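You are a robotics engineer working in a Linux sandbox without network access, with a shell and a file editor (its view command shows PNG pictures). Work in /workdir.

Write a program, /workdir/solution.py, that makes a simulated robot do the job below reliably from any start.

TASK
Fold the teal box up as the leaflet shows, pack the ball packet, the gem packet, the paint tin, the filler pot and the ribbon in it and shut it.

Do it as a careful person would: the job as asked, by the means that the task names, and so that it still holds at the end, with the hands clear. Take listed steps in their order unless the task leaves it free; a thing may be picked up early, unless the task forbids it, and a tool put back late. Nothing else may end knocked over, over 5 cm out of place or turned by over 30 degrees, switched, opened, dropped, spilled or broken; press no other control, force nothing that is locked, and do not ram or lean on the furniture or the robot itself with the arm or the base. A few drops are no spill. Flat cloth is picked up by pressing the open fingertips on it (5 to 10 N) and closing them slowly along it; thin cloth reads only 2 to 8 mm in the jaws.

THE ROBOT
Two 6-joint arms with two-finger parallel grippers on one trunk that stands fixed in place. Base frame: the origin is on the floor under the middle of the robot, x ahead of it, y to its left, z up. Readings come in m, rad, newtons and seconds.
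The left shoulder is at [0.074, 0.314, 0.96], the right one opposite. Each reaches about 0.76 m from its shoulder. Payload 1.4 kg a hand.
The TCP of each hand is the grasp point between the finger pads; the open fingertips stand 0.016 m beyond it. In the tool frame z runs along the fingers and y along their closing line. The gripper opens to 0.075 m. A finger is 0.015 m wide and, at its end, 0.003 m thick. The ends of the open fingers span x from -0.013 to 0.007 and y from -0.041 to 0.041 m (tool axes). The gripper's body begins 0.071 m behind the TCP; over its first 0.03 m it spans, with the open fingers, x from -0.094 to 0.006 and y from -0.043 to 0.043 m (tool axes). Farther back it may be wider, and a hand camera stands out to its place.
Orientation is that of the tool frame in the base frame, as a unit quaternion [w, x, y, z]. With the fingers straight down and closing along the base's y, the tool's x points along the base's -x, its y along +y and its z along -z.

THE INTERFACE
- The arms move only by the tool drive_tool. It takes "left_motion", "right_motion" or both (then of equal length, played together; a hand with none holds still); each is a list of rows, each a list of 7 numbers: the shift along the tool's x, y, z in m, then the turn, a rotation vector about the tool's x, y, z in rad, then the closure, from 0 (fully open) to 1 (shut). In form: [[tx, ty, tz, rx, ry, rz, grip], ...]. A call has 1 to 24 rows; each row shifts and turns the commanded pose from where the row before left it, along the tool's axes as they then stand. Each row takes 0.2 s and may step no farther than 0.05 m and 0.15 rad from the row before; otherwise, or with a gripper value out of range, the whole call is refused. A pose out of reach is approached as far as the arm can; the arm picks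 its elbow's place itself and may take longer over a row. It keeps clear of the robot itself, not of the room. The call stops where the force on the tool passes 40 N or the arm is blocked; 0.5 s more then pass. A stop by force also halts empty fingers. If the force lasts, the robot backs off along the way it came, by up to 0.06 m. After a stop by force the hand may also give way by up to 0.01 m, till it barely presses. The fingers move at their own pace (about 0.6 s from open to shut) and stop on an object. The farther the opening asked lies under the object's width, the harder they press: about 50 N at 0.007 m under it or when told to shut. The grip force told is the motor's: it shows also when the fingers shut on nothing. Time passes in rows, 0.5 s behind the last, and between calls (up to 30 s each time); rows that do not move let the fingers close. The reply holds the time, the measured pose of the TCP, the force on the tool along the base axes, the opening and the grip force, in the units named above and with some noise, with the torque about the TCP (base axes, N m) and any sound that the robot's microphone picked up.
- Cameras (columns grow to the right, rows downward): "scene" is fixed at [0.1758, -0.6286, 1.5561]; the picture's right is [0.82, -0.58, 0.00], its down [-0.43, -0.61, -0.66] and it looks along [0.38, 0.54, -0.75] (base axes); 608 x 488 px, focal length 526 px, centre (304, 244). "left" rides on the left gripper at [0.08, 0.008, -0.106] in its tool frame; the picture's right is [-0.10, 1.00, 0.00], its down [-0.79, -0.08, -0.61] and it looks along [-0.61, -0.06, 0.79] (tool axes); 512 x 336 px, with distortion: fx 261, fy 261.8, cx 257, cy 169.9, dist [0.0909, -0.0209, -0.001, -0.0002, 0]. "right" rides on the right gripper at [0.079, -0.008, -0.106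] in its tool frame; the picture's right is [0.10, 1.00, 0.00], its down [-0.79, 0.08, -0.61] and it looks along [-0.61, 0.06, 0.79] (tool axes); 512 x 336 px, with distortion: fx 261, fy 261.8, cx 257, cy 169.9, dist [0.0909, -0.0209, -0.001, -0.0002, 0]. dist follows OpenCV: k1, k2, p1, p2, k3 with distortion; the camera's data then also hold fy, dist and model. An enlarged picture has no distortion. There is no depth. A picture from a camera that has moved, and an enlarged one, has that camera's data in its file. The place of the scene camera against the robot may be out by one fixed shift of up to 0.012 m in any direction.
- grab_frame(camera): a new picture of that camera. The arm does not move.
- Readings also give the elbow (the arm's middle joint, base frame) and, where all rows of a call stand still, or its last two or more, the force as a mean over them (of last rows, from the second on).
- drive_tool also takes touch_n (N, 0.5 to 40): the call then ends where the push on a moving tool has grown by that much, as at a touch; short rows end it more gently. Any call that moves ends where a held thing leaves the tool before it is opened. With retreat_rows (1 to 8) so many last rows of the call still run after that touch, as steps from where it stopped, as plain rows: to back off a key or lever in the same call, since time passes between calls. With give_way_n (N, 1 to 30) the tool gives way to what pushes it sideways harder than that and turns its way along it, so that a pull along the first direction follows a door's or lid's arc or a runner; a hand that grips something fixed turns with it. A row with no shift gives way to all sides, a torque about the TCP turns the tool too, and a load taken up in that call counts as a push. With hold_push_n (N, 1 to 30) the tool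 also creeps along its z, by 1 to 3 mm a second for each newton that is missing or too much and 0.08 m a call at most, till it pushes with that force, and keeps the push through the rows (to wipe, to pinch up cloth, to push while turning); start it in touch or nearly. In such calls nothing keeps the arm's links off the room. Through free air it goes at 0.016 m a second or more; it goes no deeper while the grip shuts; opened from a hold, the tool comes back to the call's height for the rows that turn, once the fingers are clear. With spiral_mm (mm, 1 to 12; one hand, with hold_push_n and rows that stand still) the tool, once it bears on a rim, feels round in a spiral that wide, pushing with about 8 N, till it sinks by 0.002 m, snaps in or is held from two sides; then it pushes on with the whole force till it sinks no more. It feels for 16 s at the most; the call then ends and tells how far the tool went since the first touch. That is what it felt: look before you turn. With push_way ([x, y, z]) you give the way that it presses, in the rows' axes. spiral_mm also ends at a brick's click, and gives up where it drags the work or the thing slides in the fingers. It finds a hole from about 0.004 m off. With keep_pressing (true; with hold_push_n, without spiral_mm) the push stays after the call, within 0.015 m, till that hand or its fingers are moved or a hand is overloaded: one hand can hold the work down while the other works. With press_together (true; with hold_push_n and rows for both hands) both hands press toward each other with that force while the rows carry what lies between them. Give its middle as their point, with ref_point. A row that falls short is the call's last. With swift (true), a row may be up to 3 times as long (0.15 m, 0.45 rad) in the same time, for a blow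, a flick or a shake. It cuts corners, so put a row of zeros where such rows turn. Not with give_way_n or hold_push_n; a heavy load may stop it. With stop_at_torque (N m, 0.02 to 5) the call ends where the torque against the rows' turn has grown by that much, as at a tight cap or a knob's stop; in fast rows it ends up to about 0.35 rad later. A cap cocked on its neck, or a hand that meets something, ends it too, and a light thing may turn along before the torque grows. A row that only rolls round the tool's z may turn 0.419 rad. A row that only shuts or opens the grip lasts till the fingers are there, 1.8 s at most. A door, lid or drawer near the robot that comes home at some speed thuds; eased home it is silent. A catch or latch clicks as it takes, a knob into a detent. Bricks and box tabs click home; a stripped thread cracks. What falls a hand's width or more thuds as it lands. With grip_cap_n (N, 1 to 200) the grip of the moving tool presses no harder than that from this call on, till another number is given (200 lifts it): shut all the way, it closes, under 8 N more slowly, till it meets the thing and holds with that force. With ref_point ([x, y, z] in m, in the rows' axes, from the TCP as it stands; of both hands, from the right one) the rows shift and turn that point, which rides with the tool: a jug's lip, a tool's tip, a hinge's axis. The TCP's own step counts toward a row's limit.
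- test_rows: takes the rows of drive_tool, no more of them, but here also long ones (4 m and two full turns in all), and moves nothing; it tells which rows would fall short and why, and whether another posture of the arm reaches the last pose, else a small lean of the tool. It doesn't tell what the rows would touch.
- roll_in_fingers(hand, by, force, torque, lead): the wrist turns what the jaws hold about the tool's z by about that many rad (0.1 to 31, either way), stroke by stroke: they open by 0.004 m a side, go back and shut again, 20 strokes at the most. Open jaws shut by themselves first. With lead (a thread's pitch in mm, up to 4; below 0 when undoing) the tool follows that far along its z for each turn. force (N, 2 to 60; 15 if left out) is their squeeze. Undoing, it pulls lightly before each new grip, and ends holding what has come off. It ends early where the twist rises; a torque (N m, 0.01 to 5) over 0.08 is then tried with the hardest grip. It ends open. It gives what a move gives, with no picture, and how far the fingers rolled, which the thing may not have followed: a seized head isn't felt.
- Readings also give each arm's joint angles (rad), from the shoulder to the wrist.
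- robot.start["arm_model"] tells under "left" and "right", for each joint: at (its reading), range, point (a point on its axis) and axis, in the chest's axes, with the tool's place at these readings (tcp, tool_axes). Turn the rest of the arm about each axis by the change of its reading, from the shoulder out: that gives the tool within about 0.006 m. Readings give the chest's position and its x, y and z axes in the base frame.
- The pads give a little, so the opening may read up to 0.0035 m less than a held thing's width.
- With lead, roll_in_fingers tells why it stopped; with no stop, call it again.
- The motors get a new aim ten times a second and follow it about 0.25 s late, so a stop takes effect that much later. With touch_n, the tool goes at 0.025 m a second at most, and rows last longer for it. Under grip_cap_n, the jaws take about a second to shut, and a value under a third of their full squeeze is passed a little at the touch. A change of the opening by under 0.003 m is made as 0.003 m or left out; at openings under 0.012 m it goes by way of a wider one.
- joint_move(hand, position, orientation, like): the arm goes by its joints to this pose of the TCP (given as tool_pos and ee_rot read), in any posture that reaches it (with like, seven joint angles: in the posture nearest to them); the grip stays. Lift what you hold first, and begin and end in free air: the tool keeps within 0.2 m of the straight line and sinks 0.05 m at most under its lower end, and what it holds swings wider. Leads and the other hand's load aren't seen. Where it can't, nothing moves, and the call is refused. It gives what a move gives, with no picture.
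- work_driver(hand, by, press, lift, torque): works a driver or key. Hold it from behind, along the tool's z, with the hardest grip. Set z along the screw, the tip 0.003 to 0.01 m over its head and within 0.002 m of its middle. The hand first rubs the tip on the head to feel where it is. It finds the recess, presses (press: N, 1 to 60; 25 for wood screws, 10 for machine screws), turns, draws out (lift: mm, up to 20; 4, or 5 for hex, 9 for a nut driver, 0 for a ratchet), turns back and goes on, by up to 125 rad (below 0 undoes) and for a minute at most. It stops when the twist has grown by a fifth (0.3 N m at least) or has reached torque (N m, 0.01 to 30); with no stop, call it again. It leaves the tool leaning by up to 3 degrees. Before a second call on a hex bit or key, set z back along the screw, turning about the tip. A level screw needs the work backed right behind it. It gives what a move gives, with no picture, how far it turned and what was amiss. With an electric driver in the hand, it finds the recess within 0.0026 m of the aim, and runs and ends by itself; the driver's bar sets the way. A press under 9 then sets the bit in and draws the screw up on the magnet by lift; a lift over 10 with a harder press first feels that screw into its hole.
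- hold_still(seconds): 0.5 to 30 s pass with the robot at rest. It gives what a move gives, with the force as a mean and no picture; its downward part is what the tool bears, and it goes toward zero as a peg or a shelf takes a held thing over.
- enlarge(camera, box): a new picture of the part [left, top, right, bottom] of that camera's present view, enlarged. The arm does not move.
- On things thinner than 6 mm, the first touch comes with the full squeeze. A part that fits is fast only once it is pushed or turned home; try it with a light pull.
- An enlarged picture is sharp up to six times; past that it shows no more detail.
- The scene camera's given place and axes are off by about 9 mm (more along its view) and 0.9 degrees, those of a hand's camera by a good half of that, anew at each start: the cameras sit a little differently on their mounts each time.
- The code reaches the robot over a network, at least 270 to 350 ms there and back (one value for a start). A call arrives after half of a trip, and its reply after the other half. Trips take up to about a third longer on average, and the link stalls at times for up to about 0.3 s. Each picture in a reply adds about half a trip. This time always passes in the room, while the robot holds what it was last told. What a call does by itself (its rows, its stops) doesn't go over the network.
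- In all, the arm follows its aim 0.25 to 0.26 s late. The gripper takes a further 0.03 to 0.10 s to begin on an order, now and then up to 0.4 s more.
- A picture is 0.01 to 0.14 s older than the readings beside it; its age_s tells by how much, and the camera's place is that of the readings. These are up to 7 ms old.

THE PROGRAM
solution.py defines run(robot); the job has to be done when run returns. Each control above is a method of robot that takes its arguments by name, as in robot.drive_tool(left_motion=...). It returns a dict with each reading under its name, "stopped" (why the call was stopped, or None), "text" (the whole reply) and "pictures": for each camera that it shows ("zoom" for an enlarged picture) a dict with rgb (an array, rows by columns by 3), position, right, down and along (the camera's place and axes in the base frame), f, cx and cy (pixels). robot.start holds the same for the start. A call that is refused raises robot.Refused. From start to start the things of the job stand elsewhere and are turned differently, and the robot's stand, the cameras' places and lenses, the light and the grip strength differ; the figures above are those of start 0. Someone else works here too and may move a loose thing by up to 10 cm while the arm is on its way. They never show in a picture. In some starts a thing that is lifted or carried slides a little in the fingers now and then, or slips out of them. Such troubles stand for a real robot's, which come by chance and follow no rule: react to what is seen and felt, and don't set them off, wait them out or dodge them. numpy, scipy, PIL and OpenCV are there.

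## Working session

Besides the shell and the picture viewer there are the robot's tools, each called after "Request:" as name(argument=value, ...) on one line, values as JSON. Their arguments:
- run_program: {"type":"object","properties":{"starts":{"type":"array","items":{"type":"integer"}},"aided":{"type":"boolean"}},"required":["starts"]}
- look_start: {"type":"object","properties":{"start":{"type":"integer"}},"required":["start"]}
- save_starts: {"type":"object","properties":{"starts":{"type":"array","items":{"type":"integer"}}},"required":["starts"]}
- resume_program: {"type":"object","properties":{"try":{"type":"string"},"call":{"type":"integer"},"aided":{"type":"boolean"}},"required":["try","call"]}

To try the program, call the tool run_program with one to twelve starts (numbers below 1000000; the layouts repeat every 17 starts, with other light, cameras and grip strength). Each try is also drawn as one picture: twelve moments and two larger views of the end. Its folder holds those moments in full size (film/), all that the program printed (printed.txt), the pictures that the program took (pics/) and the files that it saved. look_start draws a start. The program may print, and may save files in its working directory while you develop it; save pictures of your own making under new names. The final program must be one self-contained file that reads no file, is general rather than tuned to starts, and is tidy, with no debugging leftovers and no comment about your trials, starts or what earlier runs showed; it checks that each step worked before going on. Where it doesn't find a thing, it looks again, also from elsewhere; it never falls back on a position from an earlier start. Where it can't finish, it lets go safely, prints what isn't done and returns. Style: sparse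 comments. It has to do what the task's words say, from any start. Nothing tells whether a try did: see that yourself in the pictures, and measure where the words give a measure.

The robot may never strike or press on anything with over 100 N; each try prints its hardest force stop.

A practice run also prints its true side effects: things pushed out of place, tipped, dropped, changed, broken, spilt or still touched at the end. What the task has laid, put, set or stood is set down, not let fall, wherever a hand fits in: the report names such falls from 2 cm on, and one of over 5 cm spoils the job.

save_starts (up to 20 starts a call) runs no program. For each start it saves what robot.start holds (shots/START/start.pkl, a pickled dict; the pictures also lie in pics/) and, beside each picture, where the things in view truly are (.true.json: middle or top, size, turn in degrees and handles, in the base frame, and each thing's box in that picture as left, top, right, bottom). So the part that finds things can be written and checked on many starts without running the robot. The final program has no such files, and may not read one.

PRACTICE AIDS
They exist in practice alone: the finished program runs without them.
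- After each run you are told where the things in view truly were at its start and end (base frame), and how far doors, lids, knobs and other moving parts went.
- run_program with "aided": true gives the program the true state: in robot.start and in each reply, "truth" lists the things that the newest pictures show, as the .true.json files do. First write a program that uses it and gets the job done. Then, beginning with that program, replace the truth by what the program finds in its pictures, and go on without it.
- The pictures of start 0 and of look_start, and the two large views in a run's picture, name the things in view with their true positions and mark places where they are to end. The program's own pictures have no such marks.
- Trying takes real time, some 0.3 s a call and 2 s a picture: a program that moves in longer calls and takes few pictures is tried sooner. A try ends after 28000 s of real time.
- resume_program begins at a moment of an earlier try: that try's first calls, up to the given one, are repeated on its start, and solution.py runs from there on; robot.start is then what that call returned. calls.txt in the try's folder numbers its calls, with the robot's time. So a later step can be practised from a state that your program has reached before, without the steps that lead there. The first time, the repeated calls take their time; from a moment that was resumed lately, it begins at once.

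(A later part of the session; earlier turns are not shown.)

```bash
cd /workdir && cat src/a_kin.py src/b_box.py src/c_see.py src/d_arm.py
```

```text
import cv2
import numpy as np
from scipy.optimize import least_squares
from scipy.spatial.transform import Rotation

X, Y, Z = np.eye(3)
RAD = np.pi / 180


def unit(v):
    v = np.asarray(v, float)
    return v / np.linalg.norm(v)


def rot(v):
    return cv2.Rodrigues(np.asarray(v, float))[0]


def rotvec(R):
    return Rotation.from_matrix(R).as_rotvec()


def frame(R=None, p=(0, 0, 0)):
    T = np.eye(4)
    if R is not None:
        T[:3, :3] = R
    T[:3, 3] = p
    return T


def inv(T):
    return frame(T[:3, :3].T, -T[:3, :3].T @ T[:3, 3])


def apply(T, p):
    return np.asarray(p, float) @ T[:3, :3].T + T[:3, 3]


def about(point, v):
    R = rot(v)
    return frame(R, point - R @ point)


def blend(A, B, s):
    R = A[:3, :3] @ rot(s * rotvec(A[:3, :3].T @ B[:3, :3]))
    return frame(R, (1 - s) * A[:3, 3] + s * B[:3, 3])


def gap(A, B):
    return np.linalg.norm(A[:3, 3] - B[:3, 3]), np.linalg.norm(rotvec(A[:3, :3].T @ B[:3, :3]))


def aim(z, x):
    """Tool axes with the fingers along z and the camera side as near x as may be."""
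    z = unit(z)
    x = unit(x - z * (z @ x))
    return np.column_stack([x, np.cross(z, x), z])


def heading(a):
    return np.array([np.cos(a), np.sin(a), 0.0])


def read_pose(reply, hand):
    w, x, y, z = reply[hand + "_ee_rot"]
    return frame(Rotation.from_quat([x, y, z, w]).as_matrix(), reply[hand + "_tool_pos"])


class Chain:
    """The six joints of one arm."""

    USED = [0, 1, 3, 4, 5, 6]

    def __init__(self, start, hand):
        model = start["arm_model"][hand]
        chest = np.array(start["chest position"])
        self.at = np.array(model["at"])[self.USED]
        self.range = np.array(model["range"])[self.USED]
        self.point = np.array(model["point"])[self.USED] + chest
        self.axis = np.array([unit(a) for a in np.array(model["axis"])[self.USED]])
        axes = np.array(model["tool_axes"])
        self.tool = frame(aim(axes[2], axes[0]), np.array(model["tcp"]) + chest)
        p, a = self.point, self.axis
        wrist = p[5] + a[5] * ((p[4] - p[5]) @ a[5])
        self.wrist = apply(inv(self.tool), wrist)
        self.offset = np.linalg.norm((p[1] - p[0])[:2])
        self.links = [np.linalg.norm(v) for v in (p[2] - p[1], p[3] - p[2], wrist - p[3])]
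        radial = np.cross(a[1], Z)
        self.sign = np.array([a[0, 2], 1, 1, 1, -a[4] @ np.cross(a[1], unit(p[3] - wrist)),
                              a[5] @ self.tool[:3, 2]]).round()
        self.zero = np.zeros(6)
        self.zero = self.at - self.solve(self.tool)[0]

    def frames(self, q):
        T, out = np.eye(4), []
        for point, axis, turn in zip(self.point, self.axis, q - self.at):
            T = T @ about(point, axis * turn)
            out.append(T)
        return out

    def forward(self, q):
        return self.frames(q)[-1] @ self.tool

    def torques(self, q, point, force, moment=(0, 0, 0)):
        """What the joints have to give for a force at a point of the tool."""
        frames = self.frames(q)
        at = apply(frames[-1] @ self.tool, point)
        return np.array([(T[:3, :3] @ a) @ (np.cross(at - apply(T, p), force) + moment)
                         for T, a, p in zip(frames, self.axis, self.point)])

    def solve(self, T):
        """Joint angles, the margin to the nearest limit (rad) and the arm's corner points."""
        wrist = apply(T, self.wrist)
        d = wrist - self.point[0]
        swing = np.arctan2(d[1], d[0])
        radial = heading(swing)
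        normal = np.cross(Z, radial)
        z = T[:3, 2]
        u = unit(z - normal * (z @ normal))
        l1, l2, l3 = self.links
        shoulder = np.r_[self.point[0, :2], self.point[1, 2]] + self.offset * radial
        knuckle = wrist - l3 * u
        r, h = (knuckle - shoulder) @ radial, (knuckle - shoulder)[2]
        c = (r * r + h * h - l1 * l1 - l2 * l2) / (2 * l1 * l2)
        bend = np.arccos(np.clip(c, -1, 1))
        rise = np.arctan2(h, r) + np.arctan2(l2 * np.sin(bend), l1 + l2 * np.cos(bend))
        pitch = rise - bend + np.pi / 2 - np.arctan2(u @ radial, -u[2])
        back = np.cross(normal, u)
        roll = np.arctan2(np.cross(back, T[:3, 0]) @ z, back @ T[:3, 0])
        q = self.zero + self.sign * [swing, -rise, bend, pitch, -np.arcsin(z @ normal), roll]
        margin = min((q - self.range[:, 0]).min(), (self.range[:, 1] - q).min(), 2 * (0.93 - c))
        elbow = shoulder + l1 * (np.cos(rise) * radial + np.sin(rise) * Z)
        return q, margin, np.array([shoulder, elbow, knuckle, wrist])


TABLE = 0.740
CARD = 0.0028


def mirrored(points):
    return [(-x, y) for x, y in points[::-1]]


def build_panels():
    """name: (parent, hinge point, hinge axis, outline) in the flat blank; x to the far side, y to the front."""
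    def whole(half):
        return half + mirrored(half)

    ear = [(85.6, 83.5), (133, 83.5), (133, 122.5), (123.2, 142.3), (85.6, 142.3)]
    wing = [(76.5, -295), (122.7, -276.2), (122.7, -193.5), (114, -176.3), (104.3, -162), (95.4, -152.1),
            (86, -146.3), (76.5, -145)]
    table = {
        "base": (None, (0, 0), X, whole([(81.5, -86.5), (81.5, 86.5)])),
        "front": ("base", (0, 86.5), X, whole([(83, 86.5), (83, 139.7)])),
        "top": ("front", (0, 139.7), X, whole([(78.8, 139.7), (78.5, 146.5)])),
        "inner": ("top", (0, 146.5), X, whole([(78.5, 146.5), (75.5, 196.5), (63, 196.5), (60, 199.5),
                                               (30, 199.5), (27, 196.5)])),
        "back": ("base", (0, -86.5), -X, whole([(81.7, -139.7), (81.7, -86.5)])),
        "lid": ("back", (0, -139.7), -X, whole([(78.2, -302.4), (78.2, -139.7)])),
        "flap": ("lid", (0, -302.4), -X, whole([(60.7, -345.3), (72.5, -302.4)])),
    }
    for side, s in (("far", 1), ("near", -1)):
        flip = (lambda p: p) if s > 0 else mirrored
        table[side] = ("base", (81.5 * s, 0), -s * Y, flip([(81.5, -83.5), (134.8, -83.5), (134.8, 83.5), (81.5, 83.5)]))
        table[side + " front ear"] = (side, (0, 83.5), X, flip(ear))
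        table[side + " back ear"] = (side, (0, -83.5), -X, flip([(x, -y) for x, y in ear[::-1]]))
        table[side + " wing"] = ("lid", (76.5 * s, 0), -s * Y, flip(wing))
    return {name: (parent, np.r_[hinge, 0] / 1000, axis, np.array(outline) / 1000)
            for name, (parent, hinge, axis, outline) in table.items()}


PANELS = build_panels()
NAMES = list(PANELS)
SLOTS = [np.array([(x0, 78.1), (x0, 83.1), (x0 + 37, 83.1), (x0 + 37, 78.1)]) / 1000 for x0 in (-63.5, 26.5)]


def inside(outline, p):
    a, b = outline, np.roll(outline, -1, 0)
    x, y = p[:, :1], p[:, 1:2]
    crossing = (a[:, 1] > y) != (b[:, 1] > y)
    at = a[:, 0] + (y - a[:, 1]) * (b[:, 0] - a[:, 0]) / (b[:, 1] - a[:, 1] + 1e-12)
    return (crossing & (x < at)).sum(1) % 2 == 1


def rim_samples(step=0.004):
    """Points along the cut edges and creases: panel, place, direction, and the panel across a crease or -1."""
    rows = []
    for i, name in enumerate(NAMES):
        parent, _, _, outline = PANELS[name]
        kin = [n for n in NAMES if n == parent or PANELS[n][0] == name]
        for loop in [outline] + (SLOTS if name == "base" else []):
            for a, b in zip(loop, np.roll(loop, -1, 0)):
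                length = np.linalg.norm(b - a)
                n = int(length / step)
                d = (b - a) / length
                for p in a + np.outer((np.arange(n) + 0.5) / max(n, 1), b - a):
                    beyond = (p + 0.001 * np.array([d[1], -d[0]]))[None]
                    across = [NAMES.index(k) for k in kin if inside(PANELS[k][3], beyond)[0]]
                    rows.append((i, *p, *d, across[0] if across else -1))
    rows = np.array(rows)
    zero = np.zeros(len(rows))
    return rows[:, 0].astype(int), np.c_[rows[:, 1:3], zero], np.c_[rows[:, 3:5], zero], rows[:, 5].astype(int)


RIM_PANEL, RIM_AT, RIM_WAY, RIM_ACROSS = rim_samples()


class Box:
    """Where the base lies and how far each crease is folded (rad)."""

    def __init__(self, x, y, yaw, fold=None):
        self.x, self.y, self.yaw = x, y, yaw
        self.fold = dict.fromkeys(NAMES[1:], 0.0) | (fold or {})

    @property
    def pose(self):
        return frame(rot(Z * self.yaw), [self.x, self.y, TABLE + CARD / 2])

    def folded(self, fold):
        return Box(self.x, self.y, self.yaw, self.fold | fold)

    def frames(self, pose=None):
        out = {"base": self.pose if pose is None else pose}
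        for name in NAMES[1:]:
            parent, hinge, axis, _ = PANELS[name]
            out[name] = out[parent] @ about(hinge, axis * self.fold[name])
        return out


class View:
    """A picture with its lens; pose is where the camera was read to be."""

    def __init__(self, picture):
        self.rgb = picture["rgb"]
        R = np.column_stack([picture["right"], picture["down"], picture["along"]])
        u, _, vt = np.linalg.svd(R)
        self.pose = frame(u @ vt, picture["position"])
        self.f = np.array([picture["f"], picture.get("fy", picture["f"])])
        self.centre = np.array([picture["cx"], picture["cy"]]) - 0.5
        self.dist = np.array(picture.get("dist", np.zeros(5)), float)
        self.size = np.array(self.rgb.shape[1::-1])
        self.soft = cv2.GaussianBlur(self.rgb.astype(np.float32), (0, 0), 0.7)

    def project(self, c):
        n = c[..., :2] / np.maximum(c[..., 2:], 1e-3)
        x, y = n[..., 0], n[..., 1]
        k1, k2, p1, p2, _ = self.dist
        r2 = np.minimum(x * x + y * y, 2.5)
        gain = 1 + k1 * r2 + k2 * r2 * r2
        out = np.stack([x * gain + 2 * p1 * x * y + p2 * (r2 + 2 * x * x),
                        y * gain + p1 * (r2 + 2 * y * y) + 2 * p2 * x * y], -1)
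        return out * self.f + self.centre

    def rays(self, pixels):
        K = np.array([[self.f[0], 0, self.centre[0]], [0, self.f[1], self.centre[1]], [0, 0, 1]])
        n = cv2.undistortPoints(np.asarray(pixels, float).reshape(-1, 1, 2), K, self.dist)[:, 0]
        return np.c_[n, np.ones(len(n))]

    def on_plane(self, pixels, height, pose):
        d = self.rays(pixels) @ pose[:3, :3].T
        return pose[:3, 3] + d * ((height - pose[2, 3]) / np.minimum(d[:, 2], -1e-3))[:, None]

    def holds(self, uv, margin=3):
        return ((uv > margin) & (uv < self.size - 1 - margin)).all(-1)

    def sample(self, uv, image=None):
        uv = uv.astype(np.float32)
        return cv2.remap(self.soft if image is None else image, uv[..., 0], uv[..., 1], cv2.INTER_LINEAR,
                         borderMode=cv2.BORDER_REPLICATE)


def tealness(rgb):
    """About 0.3 or more on the card, near 0 on grey, below 0 on wood."""
    r, g, b = np.moveaxis(np.asarray(rgb, np.float32), -1, 0)
    return (np.minimum(g, b + 0.25 * g) - r) / (g + 12)


HANDS = ("left", "right")
OPENING = 0.075
TIP = 0.016


class Arm:
    """Maps between the pose that the motors read and the pose that the hand truly has."""

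    # joint offsets, base shift, camera shift and turn, give of shoulder and wrist under weight
    PRIOR = np.r_[np.zeros(15), 0.11 * RAD, 1.0 * RAD]
    SPREAD = np.r_[0.02, 0.04, 0.04, 0.08, 0.04, 0.03, [0.015] * 3, [0.004] * 3, [0.007] * 3, 0.04 * RAD, 0.4 * RAD]

    def __init__(self, start, hand):
        self.hand = hand
        self.chain = Chain(start, hand)
        self.base = self.chain.point[0]
        self.mount = inv(read_pose(start, hand)) @ View(start["pictures"][hand]).pose
        self.errors = self.PRIOR.copy()
        self.errors[[1, 3]] = -0.02, 0.01

    def joint_error(self, T, e):
        shoulder, elbow, knuckle, wrist = self.chain.solve(T)[2]
        radial = unit((wrist - self.base) * [1, 1, 0])
        masses = np.array([1.4, 1.0, 0.47, 0.4, 0.7]) * 9.81
        reach = np.array([(shoulder + elbow) / 2, (elbow + knuckle) / 2, (knuckle + wrist) / 2, wrist,
                          apply(T, [-0.04, 0, -0.09])]) @ radial
        dq = e[:6].copy()
        dq[1] += e[15] * masses @ (reach - shoulder @ radial)
        dq[3] += e[16] * masses[2:] @ (reach[2:] - knuckle @ radial)
        return dq

    def true(self, read, e=None):
        e = self.errors if e is None else e
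        q = self.chain.solve(read)[0]
        bent = self.chain.forward(q + self.joint_error(read, e)) @ inv(self.chain.forward(q))
        return frame(None, e[6:9]) @ bent @ read

    def to_read(self, T):
        read = T
        for _ in range(3):
            read = read @ inv(self.true(read)) @ T
            read[:3, :3] = aim(read[:3, 2], read[:3, 0])
        return read

    def camera(self, view, e=None):
        e = self.errors if e is None else e
        return self.true(view.pose @ inv(self.mount), e) @ self.mount @ frame(rot(e[12:15]), e[9:12])

    def radial(self, p):
        return unit((p - self.base) * [1, 1, 0])
```

```bash
cd /workdir && cat dev_motion.py dev_cal.py exp.py; head -c 600 dev_start.py; cat mkstart.py
```

```text
import pickle, time
np.set_printoptions(suppress=True,linewidth=200,precision=1)
TN={'right side':'near','left side':'far','right front ear':'near front ear','left front ear':'far front ear','right back ear':'near back ear','left back ear':'far back ear','front wall':'front','wall top':'top','inner wall':'inner','back wall':'back','lid':'lid','lid flap':'flap','right lid wing':'near wing','left lid wing':'far wing'}
def tipT(R,p,off=(0,0,TIP)): return frame(R,p-R@np.array(off))
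KP=np.array([80,80,80,10,10,10.])
class Rig:
    def __init__(s, robot, n=7):
        s.robot=robot; s.r=robot.start
        s.arm={h:Arm(START,h) for h in HANDS}
        for h in HANDS: s.arm[h].errors=np.array(CAL[f'start{n}',h])
        s.cmd={h:read_pose(s.r,h) for h in HANDS}
        s.grip={h:float(np.clip(1-s.r[h+'_gripper_width']/.075,0,1).round(1)) for h in HANDS}
        s.want={h:s.pose(h) for h in HANDS}; s.F={h:np.zeros(3) for h in HANDS}; s.bias={h:np.zeros(6) for h in HANDS}
        s.log=[]; s.calls=[]; Rig.me=s; s.T={}; s.upd(s.r); s.n=0; s.lb=0
    def upd(s,r):
        for t in r.get('truth',[]): s.T[t['name']]=t
        s.seen={TN[t['name'][9:]]:t['now'] for t in r.get('truth',[]) if t['name'][9:] in TN}
    def box(s):
        b=s.T['teal box']; return Box(*b['centre'][:2],(b['yaw']-180)*RAD,{v:s.T['teal box '+k]['now']*RAD for k,v in TN.items() if 'teal box '+k in s.T})
    def pose(s,h): return s.arm[h].true(read_pose(s.r,h))
    def tip(s,h): return apply(s.pose(h),[0,0,TIP])
    def say(s,tag,h,B):
        b=s.T['teal box']
        print(tag,'#%d'%s.n,'tip',apply(inv(B),s.tip(h))*1e3,'F',s.r[h+'_ft_force'],*(['box',b['centre'],b['yaw'],b['tilt']] if s.lb!=(b['centre'],b['yaw'],b['tilt']) else []),{k:int(v) for k,v in s.seen.items() if abs(v)>.9}); s.lb=(b['centre'],b['yaw'],b['tilt'])
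    def move(s,h,Ts,grip=None,v=.15,w=.7,F=None,at=(0,0,TIP),fix=0,**kw):
        if isinstance(Ts,np.ndarray): Ts=[Ts]
        g0=s.grip[h]
        if grip is None: grip=g0
        gs=grip if isinstance(grip,list) else [grip]*len(Ts)
        s.grip[h]=gs[-1]
        arm=s.arm[h]; ch=arm.chain
        P=[];G=[];A=s.want[h]; F0=s.F[h]; F1=np.zeros(3) if F is None else np.array(F,float)
        for k,B in enumerate(Ts):
            d,a=gap(A,B); n=max(1,int(np.ceil(max(d/(v*.2),a/(w*.2),np.linalg.norm(F1-F0)/4))))
            for i in range(n):
                t=(i+1)/n; q,m,_=ch.solve(arm.to_read(blend(A,B,t)))
                if m<.02 and i==n-1: print('margin',h,round(m,2))
                P.append(ch.forward(q+s.bias[h]+ch.torques(q,at,F0+(F1-F0)*t)/KP)); G.append(gs[k])
            A=B; F0=F1
        s.want[h]=A; s.F[h]=F1
        for i in range(0,len(P),24):
            rows=[]
            for B,gr in zip(P[i:i+24],G[i:i+24]):
                D=inv(s.cmd[h])@B; rows.append([*map(float,D[:3,3]),*map(float,rotvec(D[:3,:3])),float(gr)]); s.cmd[h]=B
            s.r=s.robot.drive_tool(**{h+'_motion':rows},**kw); s.upd(s.r); s.n+=1
            s.calls.append(dict(h=h,cmd=dict(s.cmd),kw=kw,r={k:v for k,v in s.r.items() if k!='pictures'}))
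            odd=[l for l in s.r['text'].split('\n') if not l.startswith(('stops so far','left_','right_','t:','chest','left joints','right joints'))]
            if odd: print('  !',' | '.join(odd)[:260])
            if s.r['stopped'] or 'out of reach' in s.r['text']:
                s.cmd[h]=read_pose(s.r,h); s.want[h]=s.pose(h); s.F[h]=np.zeros(3); s.bias[h]*=0; return s.r
        if fix and gap(s.pose(h)@frame(None,at),A@frame(None,at))[0]>.001:
            s.bias[h]+=.8*(q-ch.solve(read_pose(s.r,h))[0]); s.move(h,A,F=F,at=at,fix=fix-1)
        return s.r
    def here(s,h): return s.arm[h].true(s.cmd[h])
    def snap(s,cam,tag='',box=None):
        r=s.robot.enlarge(camera=cam,box=box) if box else s.robot.grab_frame(camera=cam)
        s.upd(r); s.n+=1
        s.log.append(dict(tag=tag,cam=cam,r=r,last={k:v for k,v in s.r.items() if k!='pictures'},cmd=dict(s.cmd)))
        return r
    def zoom(s,p,half=.16,tag=''):
        v=View(START['pictures']['scene']); c=apply(inv(v.pose),p); u,w=v.project(c); k=v.f[0]/c[2]*half
        return s.snap('scene',tag,[int(max(0,u-k*1.25)),int(max(0,w-k)),int(min(608,u+k*1.25)),int(min(488,w+k))])
    def save(s):
        pickle.dump(dict(start=s.robot.start,log=s.log),open('log.pkl','wb'))

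import sys,atexit
def quiet(f):
    def run(robot):
        import io,contextlib,traceback
        with open('out.txt','w') as o, contextlib.redirect_stdout(o):
            try: f(robot)
            except Exception: traceback.print_exc(file=o)
            pickle.dump(Rig.me.calls,open('calls.pkl','wb'))
    return run
CAL={('start7', 'right'): [0.00823, -0.03564, 0.0125, -0.00299, 0.04083, 0.01319, -0.00027, 0.00501, -0.00345, -0.00184, 0.00039, 0.00258, 0.00446, -0.00222, 1e-05, 0.00186, 0.01748], ('start7', 'left'): [0.00663, -0.00649, -0.00336, 0.0257, 0.0374, 0.0199, 0.00559, 0.00326, 0.00181, -0.00556, 0.0018, -0.00285, -0.00517, -0.00258, -0.00121, 0.00154, 0.02252], ('start5', 'right'): [0.00076, -0.0442, 0.02874, -0.1021, 0.01175, -0.00742, -0.02008, 0.00441, -0.00142, -0.00096, -1e-05, -0.0031, -0.00383, -0.00019, -0.00016, 0.00189, 0.01556], ('start5', 'left'): [0.00914, -0.03524, -0.00649, -0.01234, 0.0055, 0.02614, -0.00493, 0.00364, -0.00774, -0.00095, -0.00062, -0.00011, 0.00124, -0.00532, -0.00543, 0.00185, 0.01668]}
@quiet
def run(robot):
    g=Rig(robot)
    p=np.array([.36,-.12,.93])
    g.move('right',frame(aim(-Z,-X),p),grip=0,v=.25)
    c=p+[.03,0,.08]
    A=g.arm['left']; C=frame(aim([0.05,-1,-.12],-X),c+[-.02,.36,.04]); T=C@inv(A.mount); print(A.chain.solve(T)[:2])
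    g.move('left',T,grip=0,v=.25)
    out=[]
    for a,gr in((0,0),(90,0),(90,1),(-90,1),(0,1)):
        g.move('right',frame(rot(Z*a*RAD)@aim(-Z,-X),p),grip=gr); g.move('right',g.want['right'],fix=1)
        r=g.snap('left',box=[130,0,390,250]); out.append((r['pictures']['zoom'],g.r['right_gripper_width'],g.pose('right'),g.pose('left'),read_pose(g.r,'left')))
    pickle.dump(out,open('side.pkl','wb'))
START={'stopped': None, 't': 0.0, 'left_tool_pos': [0.3083, 0.2462, 1.0022], 'left_ee_rot': [0.001, 0.0, 1.0, -0.003], 'left_ft_force': [-0.2, 0.8, 0.7], 'left_wrist_torque': [0.02, 0.02, -0.01], 'left_gripper_width': 0.075, 'left_gripper_force': 0.1, 'left_joint angles': [0.18, 0.094, 0.0, 1.639, 1.405, 1.566, 0.18], 'left_elbow': [0.104, 0.2918, 1.223], 'right_tool_pos': [0.2627, -0.0699, 0.9811], 'right_ee_rot': [-0.001, -0.002, 1.0, 0.002], 'right_ft_force': [-0.2, 0.6, 0.7], 'right_wrist_torque': [0.04, -0.02, 0.0], 'right_gripper_width': 0.075, 'right_gripper_force': 0.0, 'right_joint animport pickle,sys,numpy as np
s=pickle.load(open(f'shots/{sys.argv[1]}/start.pkl','rb'))
d={k:v for k,v in s.items() if k not in('pictures','text','truth')}
P={c:{k:(np.asarray(v).tolist() if k!='rgb' else list(v.shape)) for k,v in p.items()} for c,p in s['pictures'].items()}
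open('dev_start.py','w').write(f'START={d!r}\nSTART["pictures"]={P!r}\nfor p in START["pictures"].values(): p["rgb"]=np.zeros(p["rgb"],"u1")\n')
```

View /workdir/pics/leaf.png

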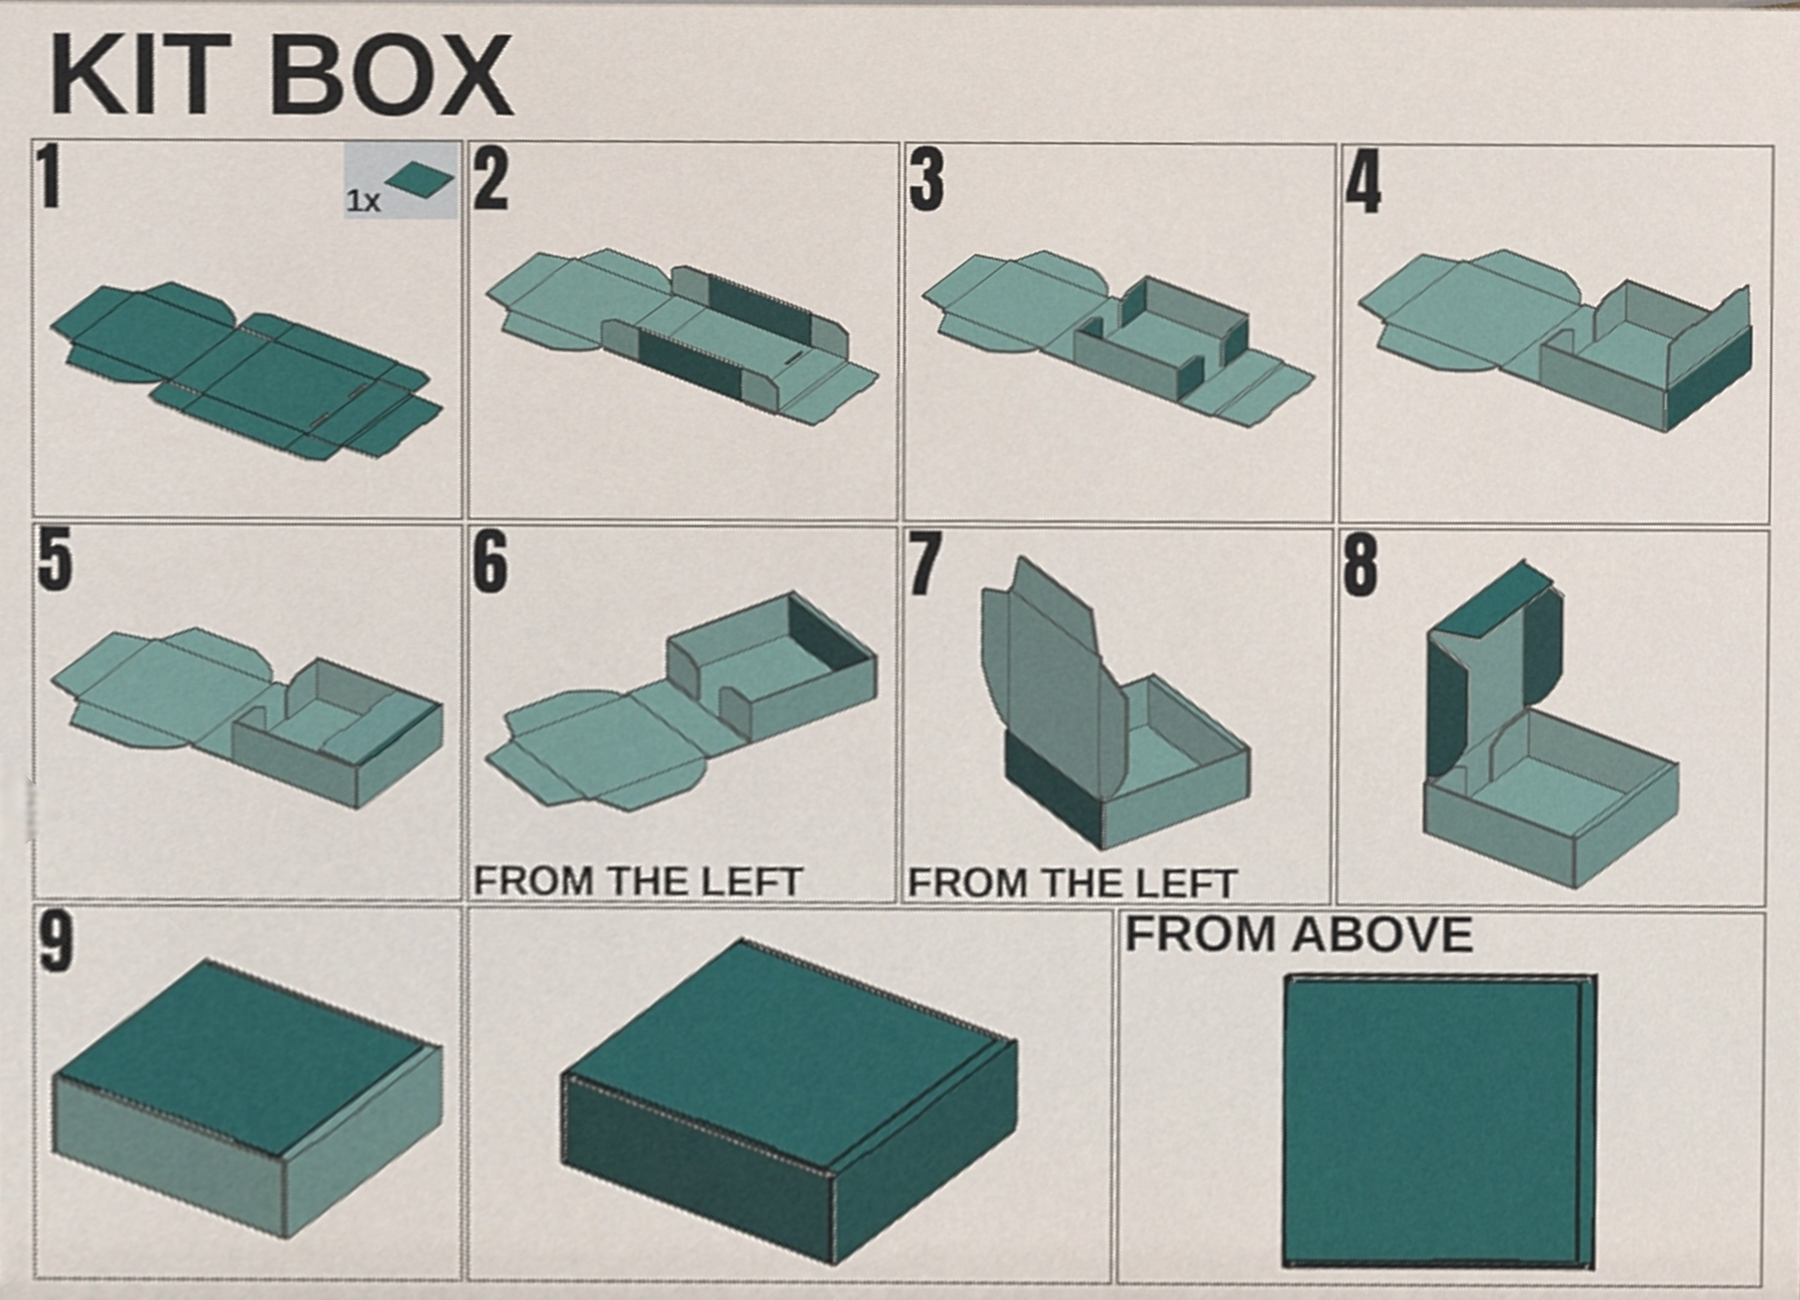

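View /workdir/start0/pics/000_scene.png

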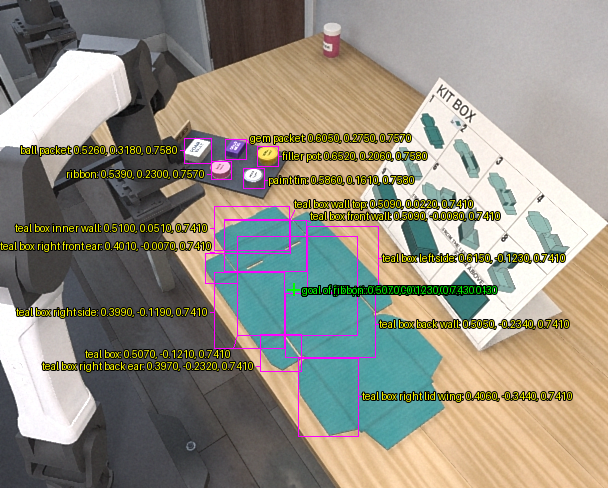

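```bash
cd /workdir && cat fit0.py cal2.py sheet.py ortho.py; ls shots/7 shots/7/pics; cat shots/7/pics/*scene*.true.json | head -c 5000
```

```text
import pickle,sys
exec(open('src/a_kin.py').read()+open('src/b_box.py').read()+open('src/c_see.py').read())
def fitflat(v,box,C,show=None):
    m=RIM_ACROSS<0; P=apply(box.pose,RIM_AT[m]+[0,0,CARD/2]); D=RIM_WAY[m]@box.pose[:3,:3].T; O=np.cross(D,Z)
    for R in (30,30,20,14,8,5,3,3):
        Ci=inv(C); c=apply(Ci,P); uv=v.project(c); t=v.project(apply(Ci,P+D*.001))-uv; t/=np.linalg.norm(t,axis=1)[:,None]+1e-9
        n=np.c_[-t[:,1],t[:,0]]; n*=np.sign(((v.project(apply(Ci,P+O*.001))-uv)*n).sum(1))[:,None]
        s=np.arange(-R-3,R+3.1,.5); pts=uv[:,None]+n[:,None]*s[:,None]; col=v.sample(pts)
        a=col[...,1]-col[...,0]; te=tealness(col)
        g=a[:,4:-8]-a[:,8:-4]
        ok=(te[:,2:-10]>.2)&(te[:,10:-2]<-.05)&v.holds(pts[:,6:-6])
        ok[:,1:-1]&=(g[:,1:-1]>=g[:,:-2])&(g[:,1:-1]>=g[:,2:])
        ss=s[6:-6]; sc=np.where(ok,np.abs(ss),1e3); k=sc.argmin(1); good=(sc.min(1)<1e3)&(c[:,2]>.03)
        i=np.arange(len(k)); kk=np.clip(k,1,len(ss)-2); den=g[i,kk-1]-2*g[i,kk]+g[i,kk+1]; off=ss[k]+.25*np.clip((g[i,kk-1]-g[i,kk+1])/np.minimum(den,-1e-3),-1,1)
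        tgt=(uv+n*off[:,None])[good]; ng=n[good]; Pg=P[good]
        f=least_squares(lambda x:np.r_[((v.project(apply(inv(C@frame(rot(x[3:]),x[:3])),Pg))-tgt)*ng).sum(1),x[:3]*30,x[3:]*10],np.zeros(6),loss='cauchy',f_scale=max(.5,R/6),x_scale=[.01]*3+[.05]*3)
        C=C@frame(rot(f.x[3:]),f.x[:3])
    r=f.fun[:-6]; cov=np.linalg.inv(f.jac.T@f.jac)
    return C,(np.abs(r)<1).sum(),np.median(np.abs(r)),np.median(r),np.sqrt(np.diag(cov))
if __name__=='__main__':
  for run in sys.argv[1:]:
    D=pickle.load(open(f'runs/{run}/log.pkl','rb'));L=D['log']
    b=[t for t in D['start']['truth'] if t['name']=='teal box'][0]
    box=Box(*b['centre'][:2],(b['yaw']-180)*RAD); out=[]
    for l in L[:36]:
        h=l['cam']; v=View(l['r']['pictures'][h]); C,n,e,bias,sd=fitflat(v,box,v.pose)
        T=read_pose(l['last'],h); M=inv(T)@v.pose; Tt=C@inv(M)
        q=np.array(l['last'][h+'_joint angles'])[Chain.USED]; ch=Chain(D['start'],h)
        dq=ch.solve(Tt)[0]-q
        print(h,n,'%.2f %.2f'%(e,bias),np.round(sd[:3].max()*1e3,1),'dp',np.round((Tt-T)[:3,3]*1e3,1),'dr',np.round(rotvec(T[:3,:3].T@Tt[:3,:3])/RAD,1),'dq',np.round(dq/RAD,1))
        out.append(dict(h=h,C=C,M=M,T=T,q=q,n=n,e=e,sd=sd))
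    pickle.dump(out,open(f'runs/{run}/fit.pkl','wb'))
import pickle,sys,glob
for f in sorted(glob.glob('src/*.py')): exec(open(f).read())
np.set_printoptions(suppress=True,linewidth=200,precision=2)
out={}
for run in ['004_start7','004_start5']:
  D=pickle.load(open(f'runs/{run}/log.pkl','rb')); O=pickle.load(open(f'runs/{run}/fit.pkl','rb'))
  for x,l in zip(O,D['log']): x['v']=View(l['r']['pictures'][l['cam']]); x['w']=l['last'][l['cam']+'_gripper_width']
  for h in('right','left'):
    A=Arm(D['start'],h); o=[x for x in O if x['h']==h and x['e']<.3 and x['n']>80]
    tip=apply(inv(A.mount),[0,0,.016])
    def res(p):
        r=[]
        for x in o:
            C=A.camera(x['v'],p); w=x['sd'][:3].max()*1e3+.5
            r+=list((apply(C,tip)-apply(x['C'],tip))*1e3/w)+list(rotvec(C[:3,:3].T@x['C'][:3,:3])*200/w)
        return np.r_[r,(p-A.PRIOR)/A.SPREAD*.6]
    f=least_squares(res,A.errors,loss='soft_l1',x_scale=A.SPREAD); r=f.fun[:-17].reshape(-1,6)*np.array([x['sd'][:3].max()*1e3+.5 for x in o])[:,None]
    print(run,h,np.sqrt((r**2).mean(0)),f.x[:6]/RAD,f.x[6:12]*1e3,f.x[12:]/RAD); out[run[4:],h]=f.x.round(5).tolist()
    A.errors=f.x; M=A.mount@frame(rot(f.x[12:15]),f.x[9:12])
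    x=o[0]; im=np.median([np.asarray(y['v'].rgb) for y in o if y['w']>.07],0).astype('u1')
    big=cv2.resize(im[110:190,160:370],None,fx=6,fy=6,interpolation=cv2.INTER_CUBIC)
    for P in [(xx,yy,.016) for xx in(-.003,.003) for yy in(-.0405,-.0375,.0375,.0405)]:
        u=x['v'].project(apply(inv(M),P)); cv2.circle(big,tuple(((u-[160,110]+.5)*6).astype(int)),3,(255,0,0),-1)
    out.setdefault('im',[]).append(big[30:330])
cv2.imwrite('pics/t.png',np.vstack(out.pop('im'))[:,:,::-1])
open('dev_cal.py','w').write('CAL='+repr(out)+'\n')
import sys,glob,cv2,numpy as np,os
run=sorted(glob.glob('/workdir/runs/*'+(sys.argv[1] if len(sys.argv)>1 and sys.argv[1]!='-' else '')+'*'))[-1]
fs=sorted(f for f in glob.glob(run+'/pics/*.png') if not os.path.basename(f).startswith('000'))
if len(sys.argv)>2 and sys.argv[2]!='-': fs=[f for f in fs if any(k in os.path.basename(f) for k in sys.argv[2].split(','))]
if len(sys.argv)>3: fs=eval('fs['+sys.argv[3]+']')
W=int(sys.argv[4]) if len(sys.argv)>4 else 400; H=int(W*.8); C=1600//W
T=[]
for f in fs:
    im=cv2.imread(f); k=min(W/im.shape[1],H/im.shape[0]); im=cv2.resize(im,None,fx=k,fy=k,interpolation=cv2.INTER_AREA if k<1 else cv2.INTER_CUBIC)
    b=np.zeros((H,W,3),'u1'); b[:im.shape[0],:im.shape[1]]=im[:H,:W]; b=(255*(b/255.)**.8).astype('u1'); cv2.putText(b,os.path.basename(f)[:-4],(3,14),0,.5,(0,255,255),1); T.append(b)
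C=min(C,len(T))
while len(T)%C: T.append(T[0]*0)
cv2.imwrite('/workdir/pics/t.png',np.vstack([np.hstack(T[i:i+C]) for i in range(0,len(T),C)])); print(run,len(fs))
import pickle,json
exec(open('src/a_kin.py').read()+open('src/b_box.py').read()+open('src/c_see.py').read())
s=300
ys,xs=np.meshgrid(.5-np.arange(int(1.25*s))/s,.95-np.arange(int(.85*s))/s)
T=[]
for i in range(17):
    st=pickle.load(open(f'shots/{i}/start.pkl','rb')); v=View(st['pictures']['scene'])
    uv=v.project(apply(inv(v.pose),np.stack([xs,ys,0*xs+.74],-1))); im=v.sample(uv,v.rgb).copy(); im[~v.holds(uv,0)]=0
    for x in(.2,.4,.6,.8): cv2.line(im,(0,int((.95-x)*s)),(999,int((.95-x)*s)),(255,0,0),1)
    for y in(-.3,0,.3): cv2.line(im,(int((.5-y)*s),0),(int((.5-y)*s),999),(255,0,0),1)
    cv2.putText(im,str(i),(5,22),0,.8,(255,255,0),2); T.append(im)
T+=[T[0]*0]*3
cv2.imwrite('pics/t.png',np.vstack([np.hstack(T[i*5:i*5+5]) for i in range(4)])[:,:,::-1])
shots/7:
pics
start.pkl

shots/7/pics:
000_left.json
000_left.png
000_left.true.json
000_right.json
000_right.png
000_right.true.json
000_scene.json
000_scene.png
000_scene.true.json
{"time_s": 0.0, "things": [{"name": "teal box", "centre": [0.4, -0.177, 0.741], "size": [0.163, 0.173, 0.003], "yaw": 173.0, "tilt": 0, "foot_top_z": [0.74, 0.743], "box": [245, 250, 363, 332]}, {"name": "ball packet", "centre": [0.422, 0.274, 0.758], "size": [0.058, 0.04, 0.021], "yaw": 70.0, "tilt": 0, "foot_top_z": [0.748, 0.769], "box": [199, 170, 218, 188]}, {"name": "teal box inside", "top": [0.4, -0.179, 0.743], "size": [0.136, 0.136], "yaw": 173.0}, {"name": "gem packet", "centre": [0.511, 0.283, 0.757], "size": [0.046, 0.034, 0.018], "yaw": 70.0, "tilt": 0, "foot_top_z": [0.748, 0.766], "box": [231, 160, 246, 175]}, {"name": "paint tin", "centre": [0.561, 0.179, 0.758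], "size": [0.045, 0.045, 0.021], "yaw": 70.0, "tilt": 0, "foot_top_z": [0.748, 0.769], "box": [266, 170, 285, 186]}, {"name": "filler pot", "centre": [0.589, 0.254, 0.758], "size": [0.048, 0.048, 0.021], "yaw": 70.0, "tilt": 0, "foot_top_z": [0.748, 0.769], "box": [260, 156, 279, 171]}, {"name": "ribbon", "centre": [0.483, 0.208, 0.757], "size": [0.044, 0.044, 0.018], "yaw": 70.0, "tilt": 0, "foot_top_z": [0.748, 0.766], "box": [233, 175, 252, 190]}, {"name": "teal box right front ear", "centre": [0.306, -0.053, 0.741], "handles": [[0.313, -0.031, 0.741]], "moves": "turns", "axis": [0.99, -0.12, 0.0], "pivot": [0.302, -0.082, 0.741], "now": -0.0, "shut_open": [90.0, 0.0], "box": [214, 258, 244, 282]}, {"name": "teal box right side", "centre": [0.292, -0.165, 0.741], "moves": "turns", "axis": [0.12, 0.99, 0.0], "pivot": [0.319, -0.168, 0.741], "now": -0.0, "shut_open": [90.0, 0.0], "box": [220, 274, 282, 342]}, {"name": "teal box front wall", "centre": [0.413, -0.065, 0.741], "moves": "turns", "axis": [0.99, -0.12, 0.0], "pivot": [0.41, -0.091, 0.741], "now": -0.0, "shut_open": [90.0, 0.0], "box": [234, 236, 318, 274]}, {"name": "teal box wall top", "centre": [0.417, -0.035, 0.741], "moves": "turns", "axis": [0.99, -0.12, 0.0], "pivot": [0.416, -0.039, 0.741], "now": -0.0, "shut_open": [90.0, 0.0], "box": [235, 235, 305, 258]}, {"name": "teal box inner wall", "centre": [0.42, -0.006, 0.741], "handles": [[0.422, 0.012, 0.741]], "moves": "turns", "axis": [0.99, -0.12, 0.0], "pivot": [0.417, -0.032, 0.741], "now": -0.0, "shut_open": [90.0, 0.0], "box": [228, 223, 303, 256]}, {"name": "supplies board", "centre": [0.486, 0.25, 0.758], "size": [0.16, 0.27, 0.036], "yaw": 70.0, "tilt": 0, "foot_top_z": [0.74, 0.776], "box": [179, 159, 295, 204]}, {"name": "teal box right back ear",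 "centre": [0.279, -0.276, 0.741], "handles": [[0.281, -0.299, 0.741]], "moves": "turns", "axis": [-0.99, 0.12, 0.0], "pivot": [0.282, -0.247, 0.741], "now": 0.0, "shut_open": [90.0, 0.0], "box": [255, 331, 296, 364]}, {"name": "teal box back wall", "centre": [0.386, -0.29, 0.741], "moves": "turns", "axis": [-0.99, 0.12, 0.0], "pivot": [0.39, -0.263, 0.741], "now": -0.0, "shut_open": [90.0, 0.0], "box": [283, 301, 380, 354]}, {"name": "teal box left front ear", "centre": [0.52, -0.078, 0.741], "handles": [[0.512, -0.054, 0.741]], "moves": "turns", "axis": [0.99, -0.12, 0.0], "pivot": [0.518, -0.107, 0.741], "now": -0.0, "shut_open": [90.0, 0.0], "box": [307, 230, 339, 250]}]}
```

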